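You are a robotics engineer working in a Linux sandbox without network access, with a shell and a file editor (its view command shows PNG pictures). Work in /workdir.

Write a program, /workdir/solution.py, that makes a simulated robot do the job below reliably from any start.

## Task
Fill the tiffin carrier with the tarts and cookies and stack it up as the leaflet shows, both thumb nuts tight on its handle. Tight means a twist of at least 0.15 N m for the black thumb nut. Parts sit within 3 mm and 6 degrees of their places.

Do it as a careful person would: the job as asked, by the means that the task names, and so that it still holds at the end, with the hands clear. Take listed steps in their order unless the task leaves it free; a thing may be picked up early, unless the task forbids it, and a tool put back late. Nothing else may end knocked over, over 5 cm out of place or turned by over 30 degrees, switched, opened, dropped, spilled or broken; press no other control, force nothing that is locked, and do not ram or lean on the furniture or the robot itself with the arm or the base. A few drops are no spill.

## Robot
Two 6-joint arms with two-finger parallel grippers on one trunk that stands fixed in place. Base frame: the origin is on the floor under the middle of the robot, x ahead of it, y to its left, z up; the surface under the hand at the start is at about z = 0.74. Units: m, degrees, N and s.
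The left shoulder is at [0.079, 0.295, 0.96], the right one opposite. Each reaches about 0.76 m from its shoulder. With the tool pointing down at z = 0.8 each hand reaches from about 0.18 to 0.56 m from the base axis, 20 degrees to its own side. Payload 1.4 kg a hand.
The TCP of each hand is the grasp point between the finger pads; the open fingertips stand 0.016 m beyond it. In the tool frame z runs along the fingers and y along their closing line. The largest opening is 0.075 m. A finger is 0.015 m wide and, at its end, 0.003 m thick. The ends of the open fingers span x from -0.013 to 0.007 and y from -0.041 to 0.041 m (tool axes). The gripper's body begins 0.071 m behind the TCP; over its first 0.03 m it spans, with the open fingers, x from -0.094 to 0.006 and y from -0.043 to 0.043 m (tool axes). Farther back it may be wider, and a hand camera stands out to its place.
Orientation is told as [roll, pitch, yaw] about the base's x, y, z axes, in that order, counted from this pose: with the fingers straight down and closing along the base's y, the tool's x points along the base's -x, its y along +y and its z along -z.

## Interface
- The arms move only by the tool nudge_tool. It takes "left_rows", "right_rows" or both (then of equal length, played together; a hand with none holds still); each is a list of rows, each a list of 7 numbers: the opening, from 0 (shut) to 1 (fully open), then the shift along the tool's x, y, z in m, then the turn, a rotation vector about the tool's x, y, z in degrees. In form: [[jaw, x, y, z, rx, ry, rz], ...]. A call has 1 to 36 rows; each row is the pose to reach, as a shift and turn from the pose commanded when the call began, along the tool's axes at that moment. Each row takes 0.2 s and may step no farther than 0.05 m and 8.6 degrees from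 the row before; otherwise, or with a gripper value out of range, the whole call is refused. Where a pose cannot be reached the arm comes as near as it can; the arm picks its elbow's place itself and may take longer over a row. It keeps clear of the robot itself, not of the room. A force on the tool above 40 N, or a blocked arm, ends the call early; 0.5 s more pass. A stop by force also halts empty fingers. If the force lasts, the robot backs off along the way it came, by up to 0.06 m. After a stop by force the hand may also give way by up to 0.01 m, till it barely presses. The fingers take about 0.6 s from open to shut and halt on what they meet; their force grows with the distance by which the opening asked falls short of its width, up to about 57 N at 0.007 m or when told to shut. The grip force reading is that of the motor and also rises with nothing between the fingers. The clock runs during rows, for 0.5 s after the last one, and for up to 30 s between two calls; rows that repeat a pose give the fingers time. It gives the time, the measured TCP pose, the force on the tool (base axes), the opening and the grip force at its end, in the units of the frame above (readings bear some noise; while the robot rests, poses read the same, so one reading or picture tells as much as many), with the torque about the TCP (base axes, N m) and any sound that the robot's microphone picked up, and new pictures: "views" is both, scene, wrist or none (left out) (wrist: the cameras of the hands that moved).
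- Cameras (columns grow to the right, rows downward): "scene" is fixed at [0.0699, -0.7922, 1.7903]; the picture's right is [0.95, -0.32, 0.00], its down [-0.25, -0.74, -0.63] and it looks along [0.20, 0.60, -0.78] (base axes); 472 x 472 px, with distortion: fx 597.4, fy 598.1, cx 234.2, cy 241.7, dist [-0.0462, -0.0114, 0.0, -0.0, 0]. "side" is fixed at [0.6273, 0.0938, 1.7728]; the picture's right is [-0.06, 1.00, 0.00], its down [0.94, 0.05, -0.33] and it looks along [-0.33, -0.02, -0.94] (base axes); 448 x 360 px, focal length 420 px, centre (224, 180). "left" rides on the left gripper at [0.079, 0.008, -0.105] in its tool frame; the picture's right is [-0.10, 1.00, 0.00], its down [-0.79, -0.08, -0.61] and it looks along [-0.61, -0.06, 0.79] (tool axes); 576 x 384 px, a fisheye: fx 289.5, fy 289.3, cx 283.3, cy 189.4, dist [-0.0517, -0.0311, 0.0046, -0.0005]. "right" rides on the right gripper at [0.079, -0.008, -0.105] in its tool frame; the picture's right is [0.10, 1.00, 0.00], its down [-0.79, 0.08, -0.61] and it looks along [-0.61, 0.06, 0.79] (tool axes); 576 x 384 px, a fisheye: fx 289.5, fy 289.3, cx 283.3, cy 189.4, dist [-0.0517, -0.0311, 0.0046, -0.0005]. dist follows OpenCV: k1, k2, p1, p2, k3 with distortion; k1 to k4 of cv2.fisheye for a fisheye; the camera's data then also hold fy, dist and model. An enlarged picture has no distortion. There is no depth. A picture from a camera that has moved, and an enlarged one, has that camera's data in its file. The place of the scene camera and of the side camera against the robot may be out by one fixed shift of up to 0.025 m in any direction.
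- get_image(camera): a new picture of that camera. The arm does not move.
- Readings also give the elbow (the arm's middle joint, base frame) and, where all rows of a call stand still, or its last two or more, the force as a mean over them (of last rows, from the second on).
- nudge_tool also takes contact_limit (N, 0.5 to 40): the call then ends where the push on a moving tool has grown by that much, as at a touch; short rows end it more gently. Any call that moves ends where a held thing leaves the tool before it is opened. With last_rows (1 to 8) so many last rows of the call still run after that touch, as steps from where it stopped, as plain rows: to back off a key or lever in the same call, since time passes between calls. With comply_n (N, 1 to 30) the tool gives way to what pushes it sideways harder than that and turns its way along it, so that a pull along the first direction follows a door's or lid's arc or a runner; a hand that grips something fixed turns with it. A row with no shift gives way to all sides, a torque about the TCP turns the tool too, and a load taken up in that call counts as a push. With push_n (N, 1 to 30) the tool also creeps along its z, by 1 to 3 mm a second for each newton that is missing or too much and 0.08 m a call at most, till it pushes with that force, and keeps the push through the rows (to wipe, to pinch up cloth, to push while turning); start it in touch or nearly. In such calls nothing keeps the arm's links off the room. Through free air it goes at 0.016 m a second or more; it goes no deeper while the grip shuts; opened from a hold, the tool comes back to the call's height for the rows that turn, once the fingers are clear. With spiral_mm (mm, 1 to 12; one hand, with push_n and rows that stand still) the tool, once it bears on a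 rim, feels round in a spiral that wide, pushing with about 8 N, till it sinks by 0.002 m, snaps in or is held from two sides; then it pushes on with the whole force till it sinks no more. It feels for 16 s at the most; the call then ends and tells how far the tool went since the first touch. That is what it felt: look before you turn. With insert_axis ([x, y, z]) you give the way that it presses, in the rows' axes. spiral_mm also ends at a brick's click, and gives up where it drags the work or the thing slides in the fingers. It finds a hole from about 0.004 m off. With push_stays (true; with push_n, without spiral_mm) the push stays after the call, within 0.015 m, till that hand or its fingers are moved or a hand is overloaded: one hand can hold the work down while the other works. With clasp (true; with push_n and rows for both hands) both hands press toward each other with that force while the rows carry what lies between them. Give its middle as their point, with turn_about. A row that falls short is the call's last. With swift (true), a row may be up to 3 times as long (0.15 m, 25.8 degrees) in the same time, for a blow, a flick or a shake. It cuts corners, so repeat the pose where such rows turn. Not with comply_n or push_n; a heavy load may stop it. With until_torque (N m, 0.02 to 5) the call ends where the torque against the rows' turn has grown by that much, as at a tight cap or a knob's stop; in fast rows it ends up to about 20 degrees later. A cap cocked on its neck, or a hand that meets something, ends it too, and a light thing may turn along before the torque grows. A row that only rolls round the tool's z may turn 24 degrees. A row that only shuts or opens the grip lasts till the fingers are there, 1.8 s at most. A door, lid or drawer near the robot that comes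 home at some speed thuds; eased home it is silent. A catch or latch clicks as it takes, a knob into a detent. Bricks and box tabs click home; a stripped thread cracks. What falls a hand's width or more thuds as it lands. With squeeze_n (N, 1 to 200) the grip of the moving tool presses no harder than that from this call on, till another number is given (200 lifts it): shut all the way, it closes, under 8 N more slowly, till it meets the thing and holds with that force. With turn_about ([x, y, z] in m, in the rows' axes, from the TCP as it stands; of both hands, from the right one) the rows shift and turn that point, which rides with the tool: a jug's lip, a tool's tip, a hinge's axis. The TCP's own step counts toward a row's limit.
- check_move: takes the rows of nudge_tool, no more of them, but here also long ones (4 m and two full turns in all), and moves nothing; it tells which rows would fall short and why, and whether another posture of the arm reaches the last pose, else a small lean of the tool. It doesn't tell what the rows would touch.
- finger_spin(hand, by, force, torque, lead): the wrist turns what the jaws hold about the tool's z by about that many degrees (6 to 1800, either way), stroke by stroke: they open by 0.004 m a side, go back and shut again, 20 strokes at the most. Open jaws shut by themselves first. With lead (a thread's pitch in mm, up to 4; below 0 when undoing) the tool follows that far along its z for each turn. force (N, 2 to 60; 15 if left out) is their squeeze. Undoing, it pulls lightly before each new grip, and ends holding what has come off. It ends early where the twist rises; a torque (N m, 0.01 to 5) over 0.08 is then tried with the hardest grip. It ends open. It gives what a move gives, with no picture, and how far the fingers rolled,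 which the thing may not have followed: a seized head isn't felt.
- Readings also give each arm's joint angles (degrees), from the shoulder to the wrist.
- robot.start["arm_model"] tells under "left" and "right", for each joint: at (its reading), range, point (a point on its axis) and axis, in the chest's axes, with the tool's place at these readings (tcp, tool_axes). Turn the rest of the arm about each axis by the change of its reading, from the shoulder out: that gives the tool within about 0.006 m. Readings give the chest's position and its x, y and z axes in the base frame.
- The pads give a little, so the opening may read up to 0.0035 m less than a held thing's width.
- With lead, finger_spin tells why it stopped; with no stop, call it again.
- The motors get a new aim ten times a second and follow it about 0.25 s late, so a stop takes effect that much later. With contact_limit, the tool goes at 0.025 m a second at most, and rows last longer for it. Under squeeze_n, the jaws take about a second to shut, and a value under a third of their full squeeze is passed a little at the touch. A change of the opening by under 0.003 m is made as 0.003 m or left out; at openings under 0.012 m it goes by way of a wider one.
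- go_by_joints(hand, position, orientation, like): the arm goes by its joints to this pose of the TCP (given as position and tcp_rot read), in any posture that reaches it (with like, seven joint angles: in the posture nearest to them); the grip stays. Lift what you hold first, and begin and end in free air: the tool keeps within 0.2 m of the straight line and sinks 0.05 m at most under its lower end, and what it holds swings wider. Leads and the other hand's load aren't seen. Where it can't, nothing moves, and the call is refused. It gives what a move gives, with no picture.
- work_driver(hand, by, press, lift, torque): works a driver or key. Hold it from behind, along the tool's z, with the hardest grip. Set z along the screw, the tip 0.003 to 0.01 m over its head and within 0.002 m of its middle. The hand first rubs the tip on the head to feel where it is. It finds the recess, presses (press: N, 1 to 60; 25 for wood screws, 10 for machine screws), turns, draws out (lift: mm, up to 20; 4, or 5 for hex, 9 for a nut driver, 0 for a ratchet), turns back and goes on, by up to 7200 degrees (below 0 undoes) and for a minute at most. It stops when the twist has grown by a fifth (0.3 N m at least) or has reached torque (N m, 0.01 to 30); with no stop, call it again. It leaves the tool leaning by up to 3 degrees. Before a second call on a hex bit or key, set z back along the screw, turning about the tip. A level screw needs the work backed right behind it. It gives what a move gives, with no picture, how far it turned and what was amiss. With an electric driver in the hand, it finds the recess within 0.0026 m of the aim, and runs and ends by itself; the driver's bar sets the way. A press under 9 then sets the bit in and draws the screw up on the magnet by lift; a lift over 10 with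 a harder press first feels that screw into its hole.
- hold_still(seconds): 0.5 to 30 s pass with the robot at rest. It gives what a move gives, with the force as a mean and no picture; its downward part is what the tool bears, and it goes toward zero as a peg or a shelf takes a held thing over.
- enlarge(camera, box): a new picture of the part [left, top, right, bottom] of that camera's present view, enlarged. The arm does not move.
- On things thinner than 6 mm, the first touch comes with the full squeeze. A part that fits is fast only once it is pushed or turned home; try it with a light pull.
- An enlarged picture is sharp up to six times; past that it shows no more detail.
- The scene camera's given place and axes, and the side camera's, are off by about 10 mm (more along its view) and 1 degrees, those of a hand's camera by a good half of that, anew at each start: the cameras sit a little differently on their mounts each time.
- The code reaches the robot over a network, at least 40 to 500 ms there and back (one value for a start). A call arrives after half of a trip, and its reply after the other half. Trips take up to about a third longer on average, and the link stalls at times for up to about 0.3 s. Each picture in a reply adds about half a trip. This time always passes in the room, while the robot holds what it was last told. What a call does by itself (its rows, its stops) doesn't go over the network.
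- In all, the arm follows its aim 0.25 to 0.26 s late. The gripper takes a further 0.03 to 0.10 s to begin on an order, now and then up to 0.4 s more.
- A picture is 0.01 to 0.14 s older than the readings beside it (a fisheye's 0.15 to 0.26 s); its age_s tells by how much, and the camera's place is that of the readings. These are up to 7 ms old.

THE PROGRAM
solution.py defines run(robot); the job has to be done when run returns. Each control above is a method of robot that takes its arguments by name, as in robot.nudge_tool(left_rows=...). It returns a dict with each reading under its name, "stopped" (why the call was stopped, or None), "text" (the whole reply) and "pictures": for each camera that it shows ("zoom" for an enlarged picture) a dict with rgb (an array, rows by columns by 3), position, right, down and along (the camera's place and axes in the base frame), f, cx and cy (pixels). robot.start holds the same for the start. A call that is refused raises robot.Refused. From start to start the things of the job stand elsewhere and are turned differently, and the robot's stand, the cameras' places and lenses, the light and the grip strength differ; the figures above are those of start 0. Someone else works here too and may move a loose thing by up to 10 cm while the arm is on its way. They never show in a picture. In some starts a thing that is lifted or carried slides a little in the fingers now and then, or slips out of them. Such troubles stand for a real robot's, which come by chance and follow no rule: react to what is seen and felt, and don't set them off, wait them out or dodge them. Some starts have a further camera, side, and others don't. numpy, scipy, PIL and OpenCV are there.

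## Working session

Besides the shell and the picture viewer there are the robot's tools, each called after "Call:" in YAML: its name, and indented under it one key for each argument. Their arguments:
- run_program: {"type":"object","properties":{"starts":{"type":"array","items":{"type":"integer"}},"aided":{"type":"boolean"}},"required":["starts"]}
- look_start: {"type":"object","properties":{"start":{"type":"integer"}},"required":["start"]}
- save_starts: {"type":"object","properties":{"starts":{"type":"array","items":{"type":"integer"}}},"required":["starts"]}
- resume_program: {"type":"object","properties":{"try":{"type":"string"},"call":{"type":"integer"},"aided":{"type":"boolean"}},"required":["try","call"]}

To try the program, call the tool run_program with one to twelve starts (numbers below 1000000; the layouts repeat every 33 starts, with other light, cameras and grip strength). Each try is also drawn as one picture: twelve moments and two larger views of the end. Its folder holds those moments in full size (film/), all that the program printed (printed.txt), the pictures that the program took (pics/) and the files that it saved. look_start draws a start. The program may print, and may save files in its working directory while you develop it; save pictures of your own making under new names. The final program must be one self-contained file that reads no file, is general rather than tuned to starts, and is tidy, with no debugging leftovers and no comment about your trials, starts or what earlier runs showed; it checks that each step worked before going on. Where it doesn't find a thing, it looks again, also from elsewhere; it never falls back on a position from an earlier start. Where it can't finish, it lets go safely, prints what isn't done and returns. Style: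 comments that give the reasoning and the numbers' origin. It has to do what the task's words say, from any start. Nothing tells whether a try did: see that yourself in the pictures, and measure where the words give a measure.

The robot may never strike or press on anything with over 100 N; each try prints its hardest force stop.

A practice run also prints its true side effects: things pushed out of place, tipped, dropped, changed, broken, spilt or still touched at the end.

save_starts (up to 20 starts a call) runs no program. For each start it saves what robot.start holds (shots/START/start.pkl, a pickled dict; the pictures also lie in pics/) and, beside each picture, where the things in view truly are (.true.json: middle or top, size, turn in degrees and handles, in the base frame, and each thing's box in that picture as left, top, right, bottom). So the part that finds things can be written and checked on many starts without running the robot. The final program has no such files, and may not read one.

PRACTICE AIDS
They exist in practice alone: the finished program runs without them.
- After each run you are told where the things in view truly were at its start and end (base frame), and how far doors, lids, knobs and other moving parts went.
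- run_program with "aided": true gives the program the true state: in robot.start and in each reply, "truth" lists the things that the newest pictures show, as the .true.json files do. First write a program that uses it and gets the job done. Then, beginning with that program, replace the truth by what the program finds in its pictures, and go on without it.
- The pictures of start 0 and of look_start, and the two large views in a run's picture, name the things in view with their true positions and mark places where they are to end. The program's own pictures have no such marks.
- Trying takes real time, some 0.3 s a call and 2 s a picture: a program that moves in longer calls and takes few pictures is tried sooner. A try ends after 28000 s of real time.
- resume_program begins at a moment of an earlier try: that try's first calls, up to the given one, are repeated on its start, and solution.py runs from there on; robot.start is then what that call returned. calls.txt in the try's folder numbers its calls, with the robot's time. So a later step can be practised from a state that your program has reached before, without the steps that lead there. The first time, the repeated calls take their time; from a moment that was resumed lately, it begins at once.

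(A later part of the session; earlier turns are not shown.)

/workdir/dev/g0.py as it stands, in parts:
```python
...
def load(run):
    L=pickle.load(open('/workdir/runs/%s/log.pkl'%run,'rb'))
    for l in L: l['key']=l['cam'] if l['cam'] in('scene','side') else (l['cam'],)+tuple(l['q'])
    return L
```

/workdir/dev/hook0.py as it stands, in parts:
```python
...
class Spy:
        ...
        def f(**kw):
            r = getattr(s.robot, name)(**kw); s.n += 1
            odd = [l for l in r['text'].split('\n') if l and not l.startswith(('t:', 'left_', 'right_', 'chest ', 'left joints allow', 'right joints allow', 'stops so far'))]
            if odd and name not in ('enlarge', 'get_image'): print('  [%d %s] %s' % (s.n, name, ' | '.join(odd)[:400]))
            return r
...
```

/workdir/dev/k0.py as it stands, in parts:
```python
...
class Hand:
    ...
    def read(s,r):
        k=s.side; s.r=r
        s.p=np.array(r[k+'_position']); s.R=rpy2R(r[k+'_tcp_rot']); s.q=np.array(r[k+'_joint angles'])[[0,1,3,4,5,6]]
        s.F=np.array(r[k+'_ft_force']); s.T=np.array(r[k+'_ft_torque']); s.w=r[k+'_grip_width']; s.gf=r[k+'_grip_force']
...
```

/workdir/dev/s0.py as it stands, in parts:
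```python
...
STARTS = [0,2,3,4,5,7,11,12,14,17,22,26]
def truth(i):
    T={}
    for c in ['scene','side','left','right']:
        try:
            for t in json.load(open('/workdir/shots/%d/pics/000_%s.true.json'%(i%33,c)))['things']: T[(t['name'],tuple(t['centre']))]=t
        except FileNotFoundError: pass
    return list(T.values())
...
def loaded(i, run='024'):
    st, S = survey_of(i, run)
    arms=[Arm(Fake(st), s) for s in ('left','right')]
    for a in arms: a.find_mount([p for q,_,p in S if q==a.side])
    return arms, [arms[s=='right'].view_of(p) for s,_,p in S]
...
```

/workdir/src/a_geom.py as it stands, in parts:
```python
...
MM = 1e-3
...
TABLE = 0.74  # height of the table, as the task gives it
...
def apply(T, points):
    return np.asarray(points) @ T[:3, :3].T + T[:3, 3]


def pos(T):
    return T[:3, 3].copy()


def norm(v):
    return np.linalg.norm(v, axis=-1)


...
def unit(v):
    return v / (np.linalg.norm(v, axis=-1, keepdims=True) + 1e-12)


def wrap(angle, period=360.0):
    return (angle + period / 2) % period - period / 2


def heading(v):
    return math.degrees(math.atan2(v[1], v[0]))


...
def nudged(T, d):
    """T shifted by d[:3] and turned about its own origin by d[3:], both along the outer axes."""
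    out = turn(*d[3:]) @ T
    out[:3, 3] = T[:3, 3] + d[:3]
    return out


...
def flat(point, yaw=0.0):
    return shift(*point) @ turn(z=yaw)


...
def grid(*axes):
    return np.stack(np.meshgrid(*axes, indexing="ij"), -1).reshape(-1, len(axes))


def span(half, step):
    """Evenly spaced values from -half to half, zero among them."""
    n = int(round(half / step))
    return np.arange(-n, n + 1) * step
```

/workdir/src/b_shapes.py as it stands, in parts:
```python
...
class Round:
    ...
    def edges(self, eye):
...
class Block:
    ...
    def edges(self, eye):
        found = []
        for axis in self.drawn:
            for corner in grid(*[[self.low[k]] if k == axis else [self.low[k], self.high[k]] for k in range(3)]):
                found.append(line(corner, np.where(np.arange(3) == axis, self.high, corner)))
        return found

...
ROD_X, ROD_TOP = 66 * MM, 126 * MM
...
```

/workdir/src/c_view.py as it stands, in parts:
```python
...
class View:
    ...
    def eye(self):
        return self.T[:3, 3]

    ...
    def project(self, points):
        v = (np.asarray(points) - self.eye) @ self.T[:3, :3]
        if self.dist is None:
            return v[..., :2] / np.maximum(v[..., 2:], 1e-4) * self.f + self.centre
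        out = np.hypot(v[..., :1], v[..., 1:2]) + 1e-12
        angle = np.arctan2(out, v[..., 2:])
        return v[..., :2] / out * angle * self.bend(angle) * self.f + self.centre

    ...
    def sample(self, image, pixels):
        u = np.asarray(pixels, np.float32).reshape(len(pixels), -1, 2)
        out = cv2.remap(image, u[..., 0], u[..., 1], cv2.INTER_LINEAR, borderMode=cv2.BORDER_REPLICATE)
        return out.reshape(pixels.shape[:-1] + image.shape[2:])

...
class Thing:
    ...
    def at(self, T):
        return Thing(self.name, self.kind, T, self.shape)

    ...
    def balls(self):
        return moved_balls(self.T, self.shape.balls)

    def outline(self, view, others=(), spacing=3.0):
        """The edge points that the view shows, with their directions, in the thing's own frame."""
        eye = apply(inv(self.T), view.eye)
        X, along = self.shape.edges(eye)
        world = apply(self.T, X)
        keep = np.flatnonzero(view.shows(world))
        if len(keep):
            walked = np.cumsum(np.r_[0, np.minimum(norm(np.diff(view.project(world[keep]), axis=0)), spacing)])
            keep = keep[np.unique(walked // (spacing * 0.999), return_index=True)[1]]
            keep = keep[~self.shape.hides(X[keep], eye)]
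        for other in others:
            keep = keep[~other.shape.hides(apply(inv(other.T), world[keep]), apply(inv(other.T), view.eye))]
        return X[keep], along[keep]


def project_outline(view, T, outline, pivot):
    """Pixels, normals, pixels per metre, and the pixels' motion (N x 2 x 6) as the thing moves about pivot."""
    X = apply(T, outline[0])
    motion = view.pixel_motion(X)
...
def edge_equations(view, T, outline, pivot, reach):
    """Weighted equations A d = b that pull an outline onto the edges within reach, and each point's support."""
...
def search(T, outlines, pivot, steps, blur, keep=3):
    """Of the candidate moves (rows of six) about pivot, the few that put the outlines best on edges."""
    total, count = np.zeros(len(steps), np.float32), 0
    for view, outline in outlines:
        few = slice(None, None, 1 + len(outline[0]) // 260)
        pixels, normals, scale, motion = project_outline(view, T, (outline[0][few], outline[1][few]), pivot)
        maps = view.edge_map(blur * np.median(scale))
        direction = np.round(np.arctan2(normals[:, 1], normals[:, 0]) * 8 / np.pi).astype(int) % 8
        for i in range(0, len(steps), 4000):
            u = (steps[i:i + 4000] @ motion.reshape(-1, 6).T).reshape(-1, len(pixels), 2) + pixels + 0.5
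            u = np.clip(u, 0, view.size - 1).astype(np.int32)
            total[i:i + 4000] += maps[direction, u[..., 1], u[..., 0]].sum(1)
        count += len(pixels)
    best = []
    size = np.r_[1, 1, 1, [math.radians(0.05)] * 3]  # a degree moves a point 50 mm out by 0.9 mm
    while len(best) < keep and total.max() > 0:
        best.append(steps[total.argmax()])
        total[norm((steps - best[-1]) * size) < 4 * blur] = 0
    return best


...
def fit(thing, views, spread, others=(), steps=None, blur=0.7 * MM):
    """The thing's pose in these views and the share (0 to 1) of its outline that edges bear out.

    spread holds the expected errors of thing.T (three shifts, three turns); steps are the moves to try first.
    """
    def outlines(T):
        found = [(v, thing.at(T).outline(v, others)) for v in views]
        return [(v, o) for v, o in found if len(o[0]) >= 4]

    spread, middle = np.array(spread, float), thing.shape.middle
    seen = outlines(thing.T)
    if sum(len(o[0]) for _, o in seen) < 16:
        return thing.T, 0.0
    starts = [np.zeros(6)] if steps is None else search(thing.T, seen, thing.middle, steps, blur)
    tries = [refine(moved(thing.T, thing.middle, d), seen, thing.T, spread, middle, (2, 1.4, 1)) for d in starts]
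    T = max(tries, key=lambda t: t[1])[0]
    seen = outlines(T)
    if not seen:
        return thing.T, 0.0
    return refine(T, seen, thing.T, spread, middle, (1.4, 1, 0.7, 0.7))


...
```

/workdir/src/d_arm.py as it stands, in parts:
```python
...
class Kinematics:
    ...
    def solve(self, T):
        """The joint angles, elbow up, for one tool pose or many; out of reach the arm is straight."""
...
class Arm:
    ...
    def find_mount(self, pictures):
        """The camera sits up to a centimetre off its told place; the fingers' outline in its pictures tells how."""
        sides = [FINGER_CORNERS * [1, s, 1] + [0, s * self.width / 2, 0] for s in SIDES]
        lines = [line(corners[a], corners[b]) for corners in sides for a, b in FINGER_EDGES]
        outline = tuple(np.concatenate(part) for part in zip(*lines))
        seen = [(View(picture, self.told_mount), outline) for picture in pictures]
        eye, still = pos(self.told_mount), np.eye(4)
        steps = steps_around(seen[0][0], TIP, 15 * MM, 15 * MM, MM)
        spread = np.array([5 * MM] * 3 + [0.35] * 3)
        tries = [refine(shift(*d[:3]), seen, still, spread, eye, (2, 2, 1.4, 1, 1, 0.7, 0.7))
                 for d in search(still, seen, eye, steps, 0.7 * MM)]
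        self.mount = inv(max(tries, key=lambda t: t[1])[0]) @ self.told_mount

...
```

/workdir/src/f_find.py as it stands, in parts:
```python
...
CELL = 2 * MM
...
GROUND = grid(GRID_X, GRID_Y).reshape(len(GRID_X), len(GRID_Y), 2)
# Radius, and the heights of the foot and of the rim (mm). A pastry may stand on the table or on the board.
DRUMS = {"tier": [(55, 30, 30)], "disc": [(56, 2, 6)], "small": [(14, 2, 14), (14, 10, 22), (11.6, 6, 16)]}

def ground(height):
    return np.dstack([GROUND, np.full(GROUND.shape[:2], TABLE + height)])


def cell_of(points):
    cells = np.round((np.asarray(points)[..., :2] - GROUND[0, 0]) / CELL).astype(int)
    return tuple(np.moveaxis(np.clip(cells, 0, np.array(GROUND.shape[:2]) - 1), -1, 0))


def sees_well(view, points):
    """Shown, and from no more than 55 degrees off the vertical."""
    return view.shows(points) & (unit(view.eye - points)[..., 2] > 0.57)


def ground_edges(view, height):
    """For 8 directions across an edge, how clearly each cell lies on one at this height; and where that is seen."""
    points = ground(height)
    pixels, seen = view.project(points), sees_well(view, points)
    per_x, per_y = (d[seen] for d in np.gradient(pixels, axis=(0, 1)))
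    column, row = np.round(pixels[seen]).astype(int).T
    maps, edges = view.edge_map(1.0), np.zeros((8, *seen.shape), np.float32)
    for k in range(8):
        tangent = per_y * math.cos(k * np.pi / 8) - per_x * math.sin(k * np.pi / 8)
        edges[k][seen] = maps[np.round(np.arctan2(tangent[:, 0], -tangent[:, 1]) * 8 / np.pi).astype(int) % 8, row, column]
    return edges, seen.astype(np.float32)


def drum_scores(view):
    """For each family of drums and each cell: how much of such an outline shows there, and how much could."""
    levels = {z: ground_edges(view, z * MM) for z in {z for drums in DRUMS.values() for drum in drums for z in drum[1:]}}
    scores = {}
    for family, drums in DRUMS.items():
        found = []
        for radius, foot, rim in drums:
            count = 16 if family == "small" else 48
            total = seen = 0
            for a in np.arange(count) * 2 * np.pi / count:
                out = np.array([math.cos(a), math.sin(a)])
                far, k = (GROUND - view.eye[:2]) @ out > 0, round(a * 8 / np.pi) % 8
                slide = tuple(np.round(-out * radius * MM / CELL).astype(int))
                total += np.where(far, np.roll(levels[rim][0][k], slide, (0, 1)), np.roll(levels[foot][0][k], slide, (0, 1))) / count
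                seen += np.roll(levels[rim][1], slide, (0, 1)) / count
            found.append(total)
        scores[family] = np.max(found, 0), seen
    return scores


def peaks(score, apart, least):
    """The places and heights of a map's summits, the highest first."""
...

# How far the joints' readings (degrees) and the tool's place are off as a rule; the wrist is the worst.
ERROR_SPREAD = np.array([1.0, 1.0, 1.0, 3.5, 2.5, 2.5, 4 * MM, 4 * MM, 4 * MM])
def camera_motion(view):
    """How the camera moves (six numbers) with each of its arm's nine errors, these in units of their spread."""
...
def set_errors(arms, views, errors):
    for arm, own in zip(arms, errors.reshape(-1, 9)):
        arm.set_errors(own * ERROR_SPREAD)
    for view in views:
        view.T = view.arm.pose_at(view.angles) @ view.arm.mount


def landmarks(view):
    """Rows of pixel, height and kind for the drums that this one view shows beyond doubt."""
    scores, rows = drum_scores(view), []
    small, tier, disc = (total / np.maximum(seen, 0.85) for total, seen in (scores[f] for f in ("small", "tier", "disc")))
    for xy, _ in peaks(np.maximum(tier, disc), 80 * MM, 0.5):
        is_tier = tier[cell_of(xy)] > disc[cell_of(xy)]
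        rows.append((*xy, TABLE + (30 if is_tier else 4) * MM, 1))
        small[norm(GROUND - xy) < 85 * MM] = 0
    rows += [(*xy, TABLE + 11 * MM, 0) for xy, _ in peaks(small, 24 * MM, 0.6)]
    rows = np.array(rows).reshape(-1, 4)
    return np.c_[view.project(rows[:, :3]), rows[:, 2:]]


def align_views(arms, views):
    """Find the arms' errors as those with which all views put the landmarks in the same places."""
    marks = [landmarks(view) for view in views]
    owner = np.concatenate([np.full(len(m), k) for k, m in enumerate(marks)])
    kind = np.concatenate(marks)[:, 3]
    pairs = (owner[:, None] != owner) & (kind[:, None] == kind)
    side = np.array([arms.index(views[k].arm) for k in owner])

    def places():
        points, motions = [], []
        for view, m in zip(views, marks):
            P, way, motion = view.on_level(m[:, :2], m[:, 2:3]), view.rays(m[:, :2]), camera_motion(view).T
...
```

```bash
cd /workdir; cat >> src/f_find.py <<'EOF'


def lookup(views, points):
    """The colours that each view shows at these points, as shares of the table's colour; NaN where it shows none."""
    return np.array([np.where(sees_well(v, points)[..., None], v.sample(v.rgb, v.project(points)) / v.white, np.nan) for v in views])
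EOF
cat > /tmp/t.py <<'EOF'
exec(open('/workdir/dev/s0.py').read())
import warnings; warnings.simplefilter('ignore')
for i in STARTS:
    arms,views=loaded(i)
    for a,(e,m) in zip(arms,pickle.load(open('/tmp/cal%d.pkl'%i,'rb'))): a.set_errors(e)
    set_errors(arms,views,np.concatenate([a.errors/ERROR_SPREAD for a in arms]))
    sc=[drum_scores(v) for v in views]
    M={f:sum(s[f][0]*s[f][1] for s in sc)/(sum(s[f][1]**2 for s in sc)+.2) for f in DRUMS}
    pickle.dump(M,open('/tmp/M%d.pkl'%i,'wb'))
    T=truth(i); big=[t for t in T if 'tiffin' in t['name']]; sm=[t for t in T if t not in big]
    out=[]
    for fam,ap in(('tier',.08),('disc',.08)):
        o=[]
        for xy,h in peaks(M[fam],ap,.3)[:8]:
            n=[t['name'][:3] for t in big if norm(xy-t['centre'][:2])<.02]; o.append('%s%d'%(n[0] if n else '?',h*100))
        out.append(' '.join(o))
    o=[]
    for xy,h in peaks(M['small'],.024,.45):
        if min(norm(xy-t['centre'][:2]) for t in big)<.08 or abs(xy[1]-.07)>.5: continue
        n=[t['name'][:2] for t in sm if norm(xy-t['centre'][:2])<.012]; o.append('%s%d'%(n[0] if n else '?',h*100))
    print(i,' | '.join(out),'\n    ',' '.join(o[:24]))
EOF
python /tmp/t.py
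```

```text
0 yel65 pin56 gre52 ?36 ?35 ?34 ?32 ?31 | ?57 gre51 yel45 tif42 ?40 ?36 ?35 ?34 
     ?80 ch77 ch76 ch73 ?73 ba72 ca70 ca69 ba69 ba69 ch69 ca68 ca64 ba59 ?54 ?52 ?48 ?46 ?45
2 yel64 gre57 pin54 ?34 ?32 ?31 ?31 ?31 | ?53 yel49 ?47 gre45 tif40 ?37 ?35 ?34 
     ?79 ?77 ch75 ch74 ba70 ch70 ba70 ca68 ca67 ?67 ca66 ch65 ba63 ca58 ba55 ?55 ?50 ?49
3 gre63 yel61 ?46 ?34 ?32 | ?51 yel48 pin46 ?46 tif39 ?38 ?36 ?36 
     ch79 ?78 ch78 ?77 ch75 ch72 ca68 ?61 ?61 ca60 ba59 ba57 ?56 ba56 ca56 ?55 ca55 ?45
4 yel65 gre56 pin52 ?35 ?32 ?32 | ?58 gre47 pin46 yel45 tif43 ?39 ?37 ?32 
     ?78 ch75 ?74 ch73 ba72 ca70 ba68 ca67 ch67 ch65 ba65 ba62 ca62 ca61 ?57 ?45
5 yel64 gre57 pin48 ?40 ?34 ?31 ?31 ?31 | ?58 gre48 ?46 yel46 ?43 ?39 tif38 ?35 
     ?78 ch73 ba72 ch72 ?71 ba70 ba69 ca68 ca68 ba67 ch63 ch59 ca57 ca57 ?57 ?50 ?48 ?47
7 yel63 pin57 gre51 ?35 ?35 ?34 ?34 ?33 | ?55 gre49 yel43 tif43 pin43 ?33 ?33 ?33 
     ch79 ch73 ?72 ch70 ba69 ?69 ba69 ba67 ca64 ca62 ca62 ba59 ch57 ca53 ?50 ?49 ?48 ?47
11 yel62 gre56 pin56 ?34 ?32 ?32 | ?55 ?48 tif45 yel45 gre45 ?33 ?33 ?33 
     ?71 ?71 ch70 ba69 ba69 ba68 ch68 ca68 ba68 ca67 ca66 ca63 ch59 ?57 ch56 ?52 ?50 ?46 ?45 ?45 ?45
12 yel64 gre61 pin55 ?35 ?33 ?31 | ?55 ?51 gre48 ?47 ?37 tif37 ?37 ?31 
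     ?80 ch76 ch75 ?75 ba75 ba70 ca68 ca68 ba68 ca67 ca67 ?64 ch63 ch60 ba57 ?47 ?45
14 yel59 gre46 pin44 ?40 ?38 ?32 ?31 ?31 | ?52 yel45 ?45 gre43 tif40 ?34 ?33 ?31 
     ch79 ?78 ch77 ?76 ch73 ba69 ba69 ca68 ba62 ca61 ca60 ch58 ba58 ca57 ?57 ?51 ?50 ?46
17 yel44 ?37 gre37 ?34 ?31 | yel51 ?49 gre48 tif42 ?36 ?33 pin31 ?30 
     ?76 ch73 ca70 ?70 ch69 ba68 ba67 ba66 ca65 ca65 ch62 ca60 ba58 ch57 ?54 ?52 ?46
22 yel68 gre55 pin49 ?37 ?35 ?34 ?33 ?31 | ?57 pin48 yel46 gre44 tif41 ?33 ?33 ?33 
     ?80 ch76 ch76 ?75 ba73 ch71 ba68 ca68 ba68 ca66 ca61 ch59 ba58 ?56 ca55 ?52 ?48 ?45
26 yel65 gre51 pin47 ?40 ?35 ?31 ?30 | gre51 ?50 pin46 ?46 ?39 tif37 ?36 ?32 
     ?79 ch78 ?73 ch71 ch70 ca69 ca69 ca67 ca67 ba67 ba63 ba61 ?60 ba59 ch54 ?50
```

```bash
cd /workdir; python - <<'EOF'
s=open('src/f_find.py').read()
s=s[:s.index('def lookup')]
s=s.replace('''def ground_edges(''','''# Log colour as redness, blueness (both against green) and brightness.
TINT = np.array([[1, 0, 1 / 3], [-1, -1, 1 / 3], [0, 1, 1 / 3]], np.float32)


def find_table_tint(arm, views):
    """Colours are judged against the bare table, which fills most of the middle of the room's picture."""
    points = ground(0)[::5, ::5].reshape(-1, 3)
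    points = points[(abs(points[:, :2] - [0.5, 0.05]) < [0.2, 0.3]).all(1)]
    tints = np.concatenate([v.sample(v.log, v.project(points))[sees_well(v, points)] for v in views if v.arm is arm]) @ TINT
    usual = norm(tints[:, :2] - np.median(tints[:, :2], 0)) < 0.1
    arm.table_tint = np.median(tints[usual], 0)


def tint_at(view, points):
    return view.sample(view.log, view.project(points)) @ TINT - view.arm.table_tint


def tint_of(views, points):
    """The middling tint of these points in the views that show them, or None."""
    tints = np.concatenate([tint_at(v, points)[sees_well(v, points)] for v in views])
    return np.median(tints, 0) if len(tints) >= len(points) / 3 else None


def ring(xy, radius, height, count=24):
    a = np.arange(count) * 2 * np.pi / count
    return np.c_[xy[0] + radius * np.cos(a), xy[1] + radius * np.sin(a), np.full(count, TABLE + height)]


def ground_edges(''')
open('src/f_find.py','w').write(s)
EOF
cat >> dev/s0.py <<'EOF'
def aligned(i, run='024'):
    arms,views=loaded(i, run)
    set_errors(arms,views,np.concatenate([e/ERROR_SPREAD for e,m in pickle.load(open('/tmp/cal%d.pkl'%i,'rb'))]))
    for a in arms: find_table_tint(a,views)
    return arms,views
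EOF
cat > /tmp/t.py <<'EOF'
exec(open('/workdir/dev/s0.py').read())
import collections; D=collections.defaultdict(list)
for i in STARTS:
    if i==17: continue
    arms,views=aligned(i); M=pickle.load(open('/tmp/M%d.pkl'%i,'rb')); T=truth(i)
    print(i,[a.table_tint for a in arms])
    P=peaks(M['small'],.024,.5)
    for t in T:
        xy=np.array(t['centre'][:2]); n=t['name'][:4]
        if 'tier' in t['name']:
            for v in views: D[n].append(tint_of([v],ring(xy,.0545,.022)))
        elif 'base' in t['name']:
            for v in views: D[n].append(tint_of([v],ring(xy,.04,.008)))
        else:
            xy=min(P,key=lambda p:norm(p[0]-xy))[0]; z=t['centre'][2]-.74
            D[n].append(tint_of(views,np.r_[ring(xy,.009,.014),ring(xy,.004,.014,8)]))
    for xy,h in P:
        if h>.68 and min(norm(xy-t['centre'][:2]) for t in T)>.02: D['nut'].append(tint_of(views,np.r_[ring(xy,.009,.014),ring(xy,.004,.014,8)]))
    xy=max((p for p in peaks(M['disc'],.08,.4) if min(norm(p[0]-t['centre'][:2]) for t in T)>.05),key=lambda p:p[1])[0]
    for v in views: D['lid'].append(tint_of([v],ring(xy,.04,.004)))
for k,v in D.items():
    v=np.array([x for x in v if x is not None]); print(k,len(v),np.median(v,0),np.percentile(v,3,axis=0),np.percentile(v,97,axis=0))
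print(np.array(D['nut']))
EOF
python /tmp/t.py
```

```text
0 [array([ 0.  , -0.02,  5.1 ], dtype=float32), array([-0.01, -0.02,  5.19], dtype=float32)]
2 [array([ 0.01, -0.09,  5.04], dtype=float32), array([ 0.01, -0.08,  5.05], dtype=float32)]
3 [array([-0.04, -0.03,  5.03], dtype=float32), array([-0.05, -0.03,  4.94], dtype=float32)]
4 [array([-0.  ,  0.01,  5.26], dtype=float32), array([-0.  , -0.01,  5.12], dtype=float32)]
5 [array([-0.04, -0.01,  4.99], dtype=float32), array([-0.01, -0.02,  5.02], dtype=float32)]
7 [array([-0.02, -0.06,  5.04], dtype=float32), array([-0.02, -0.05,  4.94], dtype=float32)]
11 [array([ 0.01, -0.07,  5.  ], dtype=float32), array([-0.02, -0.06,  5.22], dtype=float32)]
12 [array([-0.01, -0.02,  5.13], dtype=float32), array([-0.01, -0.01,  4.61], dtype=float32)]
14 [array([ 0.03, -0.06,  5.01], dtype=float32), array([ 0.03, -0.06,  4.85], dtype=float32)]
22 [array([ 0.01, -0.03,  5.03], dtype=float32), array([-0.01, -0.03,  5.09], dtype=float32)]
26 [array([ 0.06, -0.07,  5.09], dtype=float32), array([ 0.04, -0.07,  5.08], dtype=float32)]
tiff 99 [ 0.03 -0.03 -0.04] [ 0.02 -0.04 -0.19] [0.03 0.02 0.36]
gree 55 [-0.21 -0.18 -0.34] [-0.31 -0.24 -0.79] [-0.01 -0.06 -0.03]
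bake 44 [ 0.28 -0.66 -0.27] [ 0.21 -0.89 -0.55] [ 0.35 -0.58 -0.12]
yell 67 [ 0.11 -0.39 -0.24] [ 0.07 -0.49 -0.52] [ 0.12 -0.19  0.06]
choc 44 [ 0.18 -0.09 -0.7 ] [ 0.16 -0.14 -0.99] [ 0.33 -0.08 -0.54]
pink 52 [ 0.28  0.04 -0.13] [ 0.11 -0.02 -0.42] [0.33 0.07 0.08]
cash 44 [ 0.33 -0.42 -0.27] [ 0.3  -0.47 -0.64] [ 0.39 -0.34 -0.11]
nut 22 [ 0.01  0.01 -0.88] [ 0.01 -0.01 -1.05] [ 0.02  0.01 -0.76]
lid 69 [-0.28  0.33 -0.14] [-0.32  0.22 -0.27] [-0.15  0.35  0.05]
[[ 0.01  0.   -0.92]
 [ 0.01  0.01 -0.86]
 [ 0.01  0.01 -0.97]
 [ 0.01  0.01 -0.8 ]
 [ 0.01  0.01 -0.85]
 [ 0.01  0.01 -0.88]
 [ 0.01  0.01 -0.86]
 [ 0.01  0.01 -0.78]
 [ 0.01  0.01 -0.84]
 [ 0.01  0.01 -0.74]
 [ 0.02  0.01 -1.05]
 [ 0.02  0.01 -1.05]
 [ 0.01  0.01 -0.89]
 [ 0.02 -0.01 -1.06]
 [ 0.02 -0.   -0.77]
 [ 0.01  0.   -0.85]
 [ 0.01  0.01 -0.92]
 [ 0.01  0.   -0.88]
 [ 0.01  0.01 -0.83]
 [ 0.01 -0.   -0.89]
 [ 0.02  0.   -0.9 ]
 [ 0.02 -0.   -0.93]]
```

```bash
cd /workdir; python - <<'EOF'
s=open('src/c_view.py').read()
s=s.replace('''"""Of the candidate moves (rows of six) about pivot, the few that put the outlines best on edges."""''','''"""Of the candidate moves (rows of six) about pivot, the few that put the outlines best on edges, with their scores."""''')
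s=s.replace('''        best.append(steps[total.argmax()])
        total[norm((steps - best[-1]) * size) < 4 * blur] = 0''','''        best.append((steps[total.argmax()], total.max() / count))
        total[norm((steps - best[-1][0]) * size) < 4 * blur] = 0''')
s=s.replace('''    def outlines(T):
        found = [(v, thing.at(T).outline(v, others)) for v in views]
        return [(v, o) for v, o in found if len(o[0]) >= 4]

''','')
s=s.replace("seen = outlines(thing.T)","seen = thing.outlines(views, others)").replace("seen = outlines(T)","seen = thing.at(T).outlines(views, others)")
s=s.replace("starts = [np.zeros(6)] if steps is None else search(thing.T, seen, thing.middle, steps, blur)","starts = [np.zeros(6)] if steps is None else [d for d, _ in search(thing.T, seen, thing.middle, steps, blur)]")
s=s.replace('''        return X[keep], along[keep]
''','''        return X[keep], along[keep]

    def outlines(self, views, others=()):
        found = [(view, self.outline(view, others)) for view in views]
        return [(view, outline) for view, outline in found if len(outline[0]) >= 4]
''')
open('src/c_view.py','w').write(s)
s=open('src/d_arm.py').read()
s=s.replace("for d in search(still, seen, eye, steps, 0.7 * MM)]","for d, _ in search(still, seen, eye, steps, 0.7 * MM)]")
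open('src/d_arm.py','w').write(s)
s=open('src/f_find.py').read()
a=s.index('def landmarks'); b=s.index('def align_views')
s=s[:a]+'''def landmarks(view):
    """Rows of pixel, height and kind for the drums that this one view shows beyond doubt."""
    scores = {family: total / np.maximum(seen, 0.85) for family, (total, seen) in drum_scores(view).items()}
    rows = []
    for kind, (name, xy) in enumerate(coloured_parts([view], scores, 0.42)):
        rows.append((*xy, TABLE + (4 if name == "lid" else 30) * MM, 1 + list(TINTS).index(name)))
        scores["small"][norm(GROUND - xy) < 85 * MM] = 0
    rows += [(*xy, TABLE + 11 * MM, 0) for xy, _ in peaks(scores["small"], 24 * MM, 0.6)]
    rows = np.array(rows).reshape(-1, 4)
    return np.c_[view.project(rows[:, :3]), rows[:, 2:]]


'''.replace("for kind, (name, xy) in enumerate(coloured_parts([view], scores, 0.42)):","for name, xy in coloured_parts([view], scores, 0.42).items():")+s[b:]
s=s.replace('''# How far the joints' readings''','''def coloured_parts(views, scores, least):
    """Where the tiers and the lid are: for each, the best outline of its size that has its hue all round."""
    found = {}
    for family, names, radius, height in (("tier", TIERS, 54.5, 22), ("disc", ["lid"], 42, 4)):
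        for xy, _ in peaks(scores[family], 60 * MM, least):
            points = ring(xy, radius * MM, height * MM)
            tints = np.concatenate([tint_at(v, points)[sees_well(v, points), :2] for v in views])
            for name in names:
                alike = (unit(tints) @ unit(np.array(TINTS[name][:2])) > 0.95) & (norm(tints) > 0.1)
                if alike.sum() > 0.5 * max(len(tints), len(points)):
                    found.setdefault(name, xy)
    return found


# How far the joints' readings''')
s=s.replace('''

def find_table_tint''','''
# The parts' tints against the table, as measured in the hands' pictures.
TINTS = {"green": (-0.21, -0.18, -0.3), "yellow": (0.11, -0.39, -0.2), "pink": (0.28, 0.04, -0.1), "lid": (-0.28, 0.33, -0.1),
         "pineapple": (0.28, -0.66, -0.3), "chocolate": (0.18, -0.09, -0.7), "cashew": (0.33, -0.42, -0.3), "nut": (0.01, 0.01, -0.9)}
TIERS, PASTRIES = ("green", "yellow", "pink"), ("pineapple", "chocolate", "cashew")


def find_table_tint''')
s=s.replace('''    marks = [landmarks(view) for view in views]
''','''    for arm in arms:
        find_table_tint(arm, views)
    marks = [landmarks(view) for view in views]
''')
s+='''

def adjust(arms, views, things):
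    """Refine the arms' errors and the things' places together, on all the edges in all the views."""
    rest = 18 + 6 * len(things)
    outlines = [(n, k, outline) for n, thing in enumerate(things) for view, outline in thing.outlines(good_views(thing, views))
                for k in [views.index(view)]]
    # Tall parts stand level on the table. A pastry may be on the board or lean on it. Each view has a little play of its own.
    loose = [[50 * MM, 50 * MM, *((5 * MM, 5, 5) if t.kind == "pastry" else (0.1 * MM, 0.05, 0.05)), 20] for t in things]
    spread = np.r_[np.ones(18), np.ravel(loose), np.tile([0.7 * MM] * 3 + [0.15] * 3, len(views))]
    x = np.zeros(len(spread))
    x[:18] = np.concatenate([arm.errors / ERROR_SPREAD for arm in arms])
    first = [thing.T for thing in things]
    for reach in (4, 4, 3, 3, 2.5, 2, 2, 1.5):
        H, g = np.diag(1 / spread ** 2), -x / spread ** 2
        motions = [camera_motion(view) for view in views]
        for n, k, outline in outlines:
            thing, view = things[n], views[k]
            A, b, _ = edge_equations(view, thing.T, outline, pos(thing.T), reach * MM)
            lever = np.cross(np.eye(3), pos(thing.T) - view.eye).T * math.radians(1)
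            own = -np.c_[A[:, :3], A[:, 3:] + A[:, :3] @ lever]  # the camera's move is the thing's, reversed
            A = np.c_[own @ motions[k], A, own]
            columns = np.r_[9 * arms.index(view.arm) + np.arange(9), 18 + 6 * n + np.arange(6), rest + 6 * k + np.arange(6)]
            H[np.ix_(columns, columns)] += A.T @ A / 4
            g[columns] += A.T @ b / 4
        x += np.linalg.solve(H, g)
        set_errors(arms, views, x[:18])
        for view, d in zip(views, x[rest:].reshape(-1, 6)):
            view.T = nudged(view.T, d)
        for thing, T, d in zip(things, first, x[18:rest].reshape(-1, 6)):
            thing.T = nudged(T, d)
    return x[rest:].reshape(-1, 6)


def good_views(thing, views, most=14):
    corners = apply(thing.T, grid(*zip(thing.shape.low, thing.shape.high)))
    shown = [(sees_well(v, corners).mean() / norm(v.eye - thing.middle), v) for v in views if sees_well(v, corners).mean() > 0.4]
    return [v for _, v in sorted(shown, key=lambda s: -s[0])[:most]]


def standing(name, kind, xy, views, yaws=range(0, 180, 15), slack=4 * MM):
    """The part that stands on the table near xy, turned the way that suits its edges best, and its score."""
    steps = grid(span(slack, 2 * MM), span(slack, 2 * MM), [0], [0], [0], span(7.5, 2.5))
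    best = Thing(name, kind, flat([*xy, TABLE])), 0.0
    for yaw in yaws:
        thing = Thing(name, kind, flat([*xy, TABLE], yaw))
        for d, score in search(thing.T, thing.outlines(good_views(thing, views, 4)), pos(thing.T), steps, 1.2 * MM, keep=1):
            if score > best[1]:
                best = thing.at(nudged(thing.T, d)), score
    return best


def find_handle(views, eye_scores, taken):
    """The handle has two eyes 132 mm apart and, between them and 50 mm up, a grip of brown wood."""
    tints = [np.where(sees_well(v, ground(50 * MM)), tint_at(v, ground(50 * MM))[..., 0], np.nan) for v in views]
    brown = cv2.blur((np.nansum(np.array(tints) > 0.12, 0) / (np.isfinite(tints).sum(0) + 0.5)).astype(np.float32), (5, 5))
    eyes_ = cv2.dilate(eye_scores, np.ones((3, 3)))
    yaws = np.arange(0, 180, 3)
    slides = np.round(np.c_[np.cos(np.radians(yaws)), np.sin(np.radians(yaws))] * ROD_X / CELL).astype(int)
    pairs = np.array([np.roll(eyes_, d, (0, 1)) * np.roll(eyes_, -d, (0, 1)) for d in slides])
    score = np.sqrt(pairs.max(0)) * brown * ~taken
    tries = [standing("handle", "handle", xy, views, [yaws[pairs.argmax(0)[cell_of(xy)]]]) for xy, _ in peaks(score, 20 * MM, 0.1)[:12]]
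    return tries


def find_things(views):
    """All parts that stand or lie on the table in these aligned views."""
    each = [drum_scores(view) for view in views]
    scores = {f: sum(s[f][0] * s[f][1] for s in each) / (sum(s[f][1] ** 2 for s in each) + 0.2) for f in DRUMS}
    things = [standing(name, "lid" if name == "lid" else "tier", xy, views)[0] for name, xy in coloured_parts(views, scores, 0.3).items()]
    taken = np.any([norm(GROUND - pos(t.T)[:2]) < 60 * MM for t in things], 0)
    bases = [standing("base", "base", xy, views) for xy, _ in peaks(scores["disc"] * ~taken, 50 * MM, 0.25)[:6]]
    handles = find_handle(views, scores["eye"], taken)
    print('  bases', [(round(s, 2), (pos(t.T)[:2] * 1000).round()) for t, s in sorted(bases, key=lambda b: -b[1])[:3]])
    print('  handles', [(round(s, 2), (pos(t.T)[:2] * 1000).round()) for t, s in sorted(handles, key=lambda b: -b[1])[:4]])
    things += [max(found, key=lambda f: f[1])[0] for found in (bases, handles) if found]
    solid = np.concatenate([t.balls() for t in things])
    for xy, score in peaks(scores["small"], 22 * MM, 0.45):
        tint = tint_of(views, np.r_[ring(xy, 9 * MM, 14 * MM), ring(xy, 4 * MM, 14 * MM, 8)])
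        if tint is not None and (norm(solid[:, :2] - xy) - solid[:, 3]).min() > 8 * MM:
            misfit, name = min((norm((tint - TINTS[n]) * [1, 1, 0.25]), n) for n in (*PASTRIES, "nut"))
            thing = Thing(name, "nut" if name == "nut" else "pastry", flat([*xy, TABLE + (0 if name == "nut" else 3 * MM)]))
            thing.score, thing.misfit = score, misfit
            things.append(thing)
    return things
'''
s=s.replace('''"small": [(14, 2, 14), (14, 10, 22), (11.6, 6, 16)]}''','''"small": [(14, 2, 14), (14, 10, 22), (11.6, 6, 16)],
         "eye": [(9, 2, 6)]}''').replace('count = 16 if family == "small" else 48','count = 16 if radius < 20 else 48')
open('src/f_find.py','w').write(s)
EOF
cat > /tmp/t.py <<'EOF'
exec(open('/workdir/dev/s0.py').read())
for i in map(int,sys.argv[1:]):
    arms,views=loaded(i); t=time.time(); m=align_views(arms,views); E=lambda: ' '.join(str(a.errors*np.r_[[1]*6,[1000]*3]) for a in arms)
    print(i,'%.0f'%m,E()); things=find_things(views); T=truth(i)
    def near(t): return min(T,key=lambda q:norm(pos(t.T)[:2]-q['centre'][:2]))
    print('   ',' '.join('%s%s%d/%d'%(t.name[:2],'' if norm(pos(t.T)[:2]-near(t)['centre'][:2])<.012 and t.name[:4] in near(t)['name'] else '!',t.score*100,t.misfit*100) for t in things if hasattr(t,'score')))
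    things=[t for t in things if not hasattr(t,'score') or (t.score>.55 and t.misfit<.2)]
    x=adjust(arms,views,things); print('      ',E(),'%.0fs'%(time.time()-t),x.std(0)*[1000,1000,1000,1,1,1])
    d=np.array([(t.middle-near(t)['centre'])*1000 for t in things if t.name[:4] in near(t)['name']]); print('    err',d.mean(0),d.std(0),len(d),'yaw',[round(wrap(heading(t.T[:3,0])-near(t)['yaw'],180),1) for t in things if t.kind in('tier','base')])
    pickle.dump([(a.errors,a.mount) for a in arms],open('/tmp/cal%d.pkl'%i,'wb')); pickle.dump([(t.name,t.kind,t.T) for t in things],open('/tmp/th%d.pkl'%i,'wb'))
EOF
export OMP_NUM_THREADS=1 OPENBLAS_NUM_THREADS=1; python /tmp/t.py 0 2 3 4 5 7 > /tmp/o1 2>&1 & python /tmp/t.py 11 12 14 17 22 26 > /tmp/o2 2>&1; wait; cat /tmp/o1 /tmp/o2 | sed 's/np.float32//g; s/array//g; s/np.float64//g'
```

```text
0 239 [ 0.09 -0.31 -0.79 -2.08  0.51  0.52  0.42 -3.53  0.37] [ 0.4   0.2  -1.37  1.89  0.44  0.15 -0.42  3.53  1.25]
  bases [((0.49), ([438.,  52.])), ((0.37), ([508., 496.])), ((0.29), ([ 526., -502.]))]
  handles [((0.48), ([336.,  44.])), ((0.28), ([508., 556.])), ((0.27), ([528., 462.])), ((0.25), ([502., 474.]))]
    nu!80/0 ch77/2 ch76/17 pi73/4 nu!73/1 ch72/0 ca71/3 ca70/0 pi70/4 ch69/4 ca68/2 pi66/5 ca63/2 pi58/9 ca!54/22 ca!52/60 ca!52/19 nu!48/49 nu!46/51 ch!46/33 ch!45/19
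       [ 0.09 -0.18 -0.38 -3.25  0.64  0.5  -1.11 -1.85  2.01] [ 0.41  0.19 -0.11  0.09  0.38 -0.   -0.79  0.46  2.78] 19s [0.1  0.06 0.07 0.03 0.02 0.03]
    err [-0.74 -0.39 -0.75] [1.   1.04 1.65] 16 yaw [-0.2, -0.3, -0.6, -0.2]
2 134 [-0.3   0.31 -1.55 -3.17 -2.97  1.91  0.9  -3.99  0.77] [ 0.11  0.71 -0.33  0.67  0.48 -2.58 -0.9   3.99  2.64]
  bases [((0.49), ([ 626., -514.])), ((0.48), ([514.,  80.])), ((0.34), ([ 628., -460.]))]
  handles [((0.47), ([422.,  86.])), ((0.29), ([ 358., -142.])), ((0.28), ([468., 484.])), ((0.23), ([ 558., -424.]))]
    nu!78/1 nu!76/2 ch74/0 ch73/0 pi70/6 pi70/5 ch70/3 ca67/6 ca67/5 ca65/6 pi65/31 ch63/10 ca57/6 nu!56/47 ca!56/17 pi55/6 ca!51/28 ca!50/20 ca!49/20 nu!48/34 ch!46/15 ca!46/35
       [-0.23 -0.36 -0.51 -4.45 -2.36  2.27 -0.78 -1.48  2.01] [ 0.32  0.29  0.07  0.27  0.27 -2.86  0.67  1.82  4.7 ] 17s [0.09 0.09 0.12 0.02 0.02 0.02]
    err [ 5.01  4.03 -1.73] [1.65 1.88 1.35] 14 yaw [-0.2, 0.1, -0.3, -81.6]
3 170 [-0.47  1.32 -0.56  4.1   0.06  2.    0.74  6.21  4.32] [ 0.42  0.59 -0.5  -0.29  0.76  1.56 -0.74 -6.21  4.05]
  bases [((0.48), ([580., -14.])), ((0.36), ([654., 448.])), ((0.31), ([ 652., -402.]))]
  handles [((0.5), ([482.,   0.])), ((0.36), ([702., 414.])), ((0.33), ([682., 412.])), ((0.25), ([ 552., -194.]))]
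    nu!81/2 ch78/0 ch77/3 nu!76/0 ch75/2 ch73/3 ca67/3 pi62/6 pi61/9 ca60/4 ca60/6 pi59/13 pi58/16 ca!55/59 ca54/3 ch!51/24 ca!49/8
       [-0.53  0.92  0.25  2.59  0.43  1.88  1.68  5.76  3.25] [ 0.59  0.11 -0.18 -1.1   1.41  1.83 -2.15 -5.63  3.41] 18s [0.13 0.13 0.12 0.04 0.02 0.03]
    err [ 0.36 -1.01 -2.18] [1.26 1.37 2.16] 15 yaw [0.2, -0.2, 0.5, 0.3]
4 223 [-0.09  1.24 -1.19  1.69  0.33 -1.64  1.29  0.2   3.07] [ 0.28  0.82 -0.64  1.29 -0.79  3.9  -1.29 -0.2   2.77]
  bases [((0.5), ([538., 100.])), ((0.41), ([ 620., -514.])), ((0.32), ([ 622., -456.]))]
  handles [((0.5), ([418., 100.])), ((0.31), ([498., -28.])), ((0.26), ([316., -92.])), ((0.24), ([ 342., -130.]))]
    nu!78/1 ch75/3 pi74/4 ch73/4 nu!71/3 ca70/2 ca70/3 pi68/3 pi67/3 ch67/10 ch66/9 pi64/6 ca63/4 ca61/1 pi!54/16 ch!54/28 ca!53/21 ca!51/70 pi!49/43 ch!49/28 ch!48/12 ca!48/67 ca!47/19 ch!47/27 pi!46/43
       [-0.29  0.91 -0.04 -0.16  0.51 -1.68  0.11  1.39  2.94] [-0.04  0.2   0.14  0.37 -0.58  3.65  0.31 -0.49  2.37] 18s [0.08 0.1  0.09 0.02 0.01 0.02]
    err [ 1.66  0.78 -2.01] [1.11 1.32 2.25] 16 yaw [2.2, 0.4, 0.3, 0.1]
5 158 [ 0.26 -1.05 -0.17  3.37  1.39  0.6   0.95 -5.93  2.68] [ 0.81  0.4  -1.03 -2.61  2.06  0.16 -0.95  5.93  1.05]
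  bases [((0.45), ([490., 102.])), ((0.35), ([ 576., -472.])), ((0.31), ([ 598., -518.]))]
  handles [((0.51), ([372., 138.])), ((0.29), ([304., -50.])), ((0.23), ([390., -58.])), ((0.22), ([ 368., -114.]))]
    nu!80/1 ch76/1 nu!73/4 ch73/3 pi72/3 pi69/42 ca68/2 ca68/2 pi68/8 pi68/8 ch63/3 ch58/3 ca56/2 ca56/3 ch!50/24 ca!50/69 ca!49/20 nu!48/49 ca!48/17 ch!48/23 ca!46/67 ca!46/18 ca!45/60
       [-0.39 -0.58 -0.24  2.66  1.34  0.49  0.49 -3.34  3.97] [ 1.2  -0.62  0.11 -3.74  1.88  0.04 -0.33  3.65  0.84] 19s [0.07 0.15 0.08 0.05 0.01 0.02]
    err [ 4.52 -4.94 -1.42] [2.3  1.96 1.78] 15 yaw [1.0, 1.0, 1.4, 0.8]
7 161 [-0.04 -0.57 -0.48 -1.88 -1.6   1.3  -2.52 -4.16  1.62] [-0.63  1.5  -0.7  -0.51 -1.52 -1.18  2.52  4.16  2.17]
  bases [((0.47), ([440.,  64.])), ((0.29), ([ 468., -334.])), ((0.28), ([ 528., -504.]))]
  handles [((0.56), ([208., 102.])), ((0.27), ([536., 462.])), ((0.26), ([502., 474.])), ((0.24), ([494., 658.]))]
    ch80/4 ch73/3 ch72/1 nu!71/3 nu!69/3 pi69/5 pi69/6 pi68/2 ca63/5 ca62/7 ca61/3 pi60/5 ch57/14 ca53/3 ca!52/19 ca!50/22 nu!50/49 ca!48/60 ch!47/24
       [-0.17  0.08 -0.52 -2.87 -1.25  1.36 -3.73 -4.9   2.17] [ 0.12  0.11 -0.05 -0.4  -0.98 -0.61  1.02  2.57  3.26] 20s [0.09 0.15 0.2  0.02 0.02 0.03]
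    err [ 0.98  2.13 -1.44] [1.33 1.42 1.21] 15 yaw [0.7, 0.6, -6.6, 0.1]
11 182 [ 0.47  0.01 -0.41 -2.96  1.01  0.51  0.31 -3.88  4.2 ] [ 0.33 -0.16 -0.9   1.45 -1.33 -1.3  -0.31  3.88  5.53]
  bases [((0.47), ([444., -46.])), ((0.29), ([524., 402.])), ((0.27), ([222., 302.]))]
  handles [((0.5), ([288., -32.])), ((0.31), ([522., 462.])), ((0.25), ([490., 578.])), ((0.25), ([530., 384.]))]
    nu!73/4 nu!70/0 pi70/8 pi69/3 pi69/5 ch69/17 ch69/1 ca68/5 ca67/5 pi67/10 ca63/6 ca63/7 ch58/3 ch57/9 ca!53/63 ch!48/26 nu!46/48 nu!45/35
       [ 0.79 -0.36 -0.07 -3.44  1.02  0.54 -0.38 -3.32  2.61] [-0.54  0.06 -0.2   0.69 -1.28 -1.7   2.03  4.99  3.87] 20s [0.14 0.19 0.1  0.04 0.04 0.03]
    err [ 3.89  3.22 -1.14] [2.33 1.63 1.65] 16 yaw [-0.9, -0.2, -0.3, -0.6]
12 268 [ 0.39  0.84 -0.98  0.71  0.15 -0.28  0.16  8.29  5.98] [ 0.21  0.91 -0.8   5.6  -0.96  0.77 -0.16 -8.29  5.03]
  bases [((0.53), ([ 628., -514.])), ((0.44), ([604.,  92.])), ((0.35), ([ 624., -452.]))]
  handles [((0.44), ([302.,  36.])), ((0.29), ([ 688., -456.])), ((0.28), ([ 598., -410.])), ((0.22), ([416., -82.]))]
    nu!81/3 ch75/11 ch75/2 nu!75/0 pi73/8 pi70/2 ca69/9 ca69/3 pi68/2 ca66/2 ca66/2 ch62/9 ch59/9 pi57/7 ca!53/16 ca!51/18 ca!50/20 pi!48/40 ch!45/24
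       [ 0.66 -0.02  0.28 -0.34  0.41 -0.06  1.16  7.62  3.6 ] [-0.49  0.29  0.28  4.51 -0.75  0.86  0.34 -5.7   3.47] 17s [0.08 0.14 0.1  0.03 0.02 0.03]
    err [ 1.35  5.93 -1.21] [3.11 1.53 3.22] 15 yaw [-0.9, -0.7, -1.2, -13.5]
14 202 [-0.18  0.49 -0.95  0.25  0.32 -0.03 -0.36  0.62  2.63] [-0.25  0.1  -1.65  4.52 -2.3  -2.46  0.36 -0.62  3.8 ]
  bases [((0.48), ([494.,  12.])), ((0.31), ([512., 450.])), ((0.28), ([ 468., -388.]))]
  handles [((0.5), ([334.,  -4.])), ((0.31), ([510., 508.])), ((0.25), ([578., 516.])), ((0.25), ([ 512., -506.]))]
    ch80/3 nu!77/0 nu!77/1 ch75/2 ch74/5 pi70/5 pi69/3 ca69/4 ch62/8 ca61/3 pi60/4 ca60/2 ca59/3 pi58/7 ca!57/20 ca!55/23 ca!52/23 ch!52/28 ca!50/58 nu!46/49
       [-0.11  0.39  0.09 -1.28  0.38 -0.18 -1.2   0.46  3.37] [-0.59  0.61  0.18  2.11 -2.23 -2.31  0.59 -0.82  2.92] 18s [0.09 0.09 0.07 0.02 0.02 0.01]
    err [ 2.26  1.67 -3.1 ] [1.08 1.46 2.89] 16 yaw [0.7, -0.3, 0.1, 0.0]
17 216 [ 0.32  0.16 -0.69 -0.05 -0.24 -0.31 -0.28 -0.81  2.69] [ 0.2   1.26 -0.74 -2.02  0.6   1.58  0.28  0.81  6.52]
  bases [((0.53), ([536., -46.])), ((0.42), ([ 590., -498.])), ((0.3), ([ 558., -424.]))]
  handles [((0.48), ([424., -38.])), ((0.31), ([614., 454.])), ((0.29), ([ 572., -548.])), ((0.25), ([656., 478.]))]
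    nu!82/2 nu!79/1 ch76/5 pi72/1 ch70/9 ca69/5 pi68/4 ca67/5 pi66/4 ca65/5 ch64/7 pi59/1 ch59/7 ca58/5 ca!49/65 ch!47/29 ch!46/26 ch!45/20
       [ 0.01  0.2  -0.11 -1.43 -0.04 -0.32 -1.1  -0.51  2.78] [ 0.1   0.33 -0.03 -2.59  0.57  1.37  2.43  2.19  3.28] 18s [0.06 0.09 0.09 0.04 0.01 0.03]
    err [ 2.71  1.31 -2.2 ] [0.98 0.86 1.85] 15 yaw [0.2, -0.1, 0.2]
22 176 [ 0.34 -0.11 -0.46  1.59 -1.25 -2.32  1.23 -0.86  3.38] [ 0.68 -0.2  -0.21 -0.41  2.82 -0.11 -1.23  0.86  1.07]
  bases [((0.46), ([464.,   8.])), ((0.39), ([604., 440.])), ((0.31), ([ 516., -548.]))]
  handles [((0.43), ([558.,  -4.])), ((0.33), ([512., 498.])), ((0.25), ([ 466., -502.])), ((0.23), ([446., 512.]))]
    nu!81/1 nu!76/1 ch76/2 pi73/8 ch72/3 ch72/2 pi70/5 pi68/8 ca68/2 ca65/3 ca61/64 ch58/5 pi55/9 ca53/3 ca!52/26 nu!51/48 ca!50/19 ca!49/60 ch!45/18 ca!45/21
       [ 0.42  0.35 -0.09  0.2  -1.08 -2.36 -0.12 -1.49  4.53] [ 0.2   0.44 -0.48 -1.14  3.01 -0.15 -2.06 -0.27  3.03] 18s [0.14 0.14 0.11 0.03 0.03 0.03]
    err [-2.09 -3.87 -1.62] [3.08 2.08 2.54] 14 yaw [-0.3, -0.9, -0.8, -0.5]
26 204 [ 0.55 -0.02 -0.59 -3.35  1.42  1.13 -0.86 -2.14  1.32] [ 0.37 -0.22 -0.78  0.97 -1.72 -0.28  0.86  2.14  2.13]
  bases [((0.49), ([558., 106.])), ((0.46), ([ 584., -510.])), ((0.34), ([ 618., -466.]))]
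  handles [((0.47), ([382.,  94.])), ((0.3), ([ 646., -458.])), ((0.29), ([ 536., -514.])), ((0.24), ([286., -88.]))]
    nu!77/1 nu!76/2 ch75/1 ch72/6 ch71/1 ca70/2 ca69/5 ca68/3 pi66/9 ca66/5 pi63/12 pi61/10 pi59/7 ch54/11 ca!52/17 ca!51/62 ch!51/27 ca!49/16 ca!46/15 ca!46/69 pi!45/44 ch!45/26
       [ 0.59 -0.08 -0.49 -4.12  1.56  1.14 -1.46 -2.69  1.41] [ 0.01 -0.28 -0.08  0.09 -1.35 -0.38  1.25  2.84  2.86] 20s [0.1  0.08 0.11 0.03 0.02 0.03]
    err [ 2.17  4.09 -1.49] [1.42 1.63 1.68] 15 yaw [0.5, 0.4, 0.7, 0.4]
```

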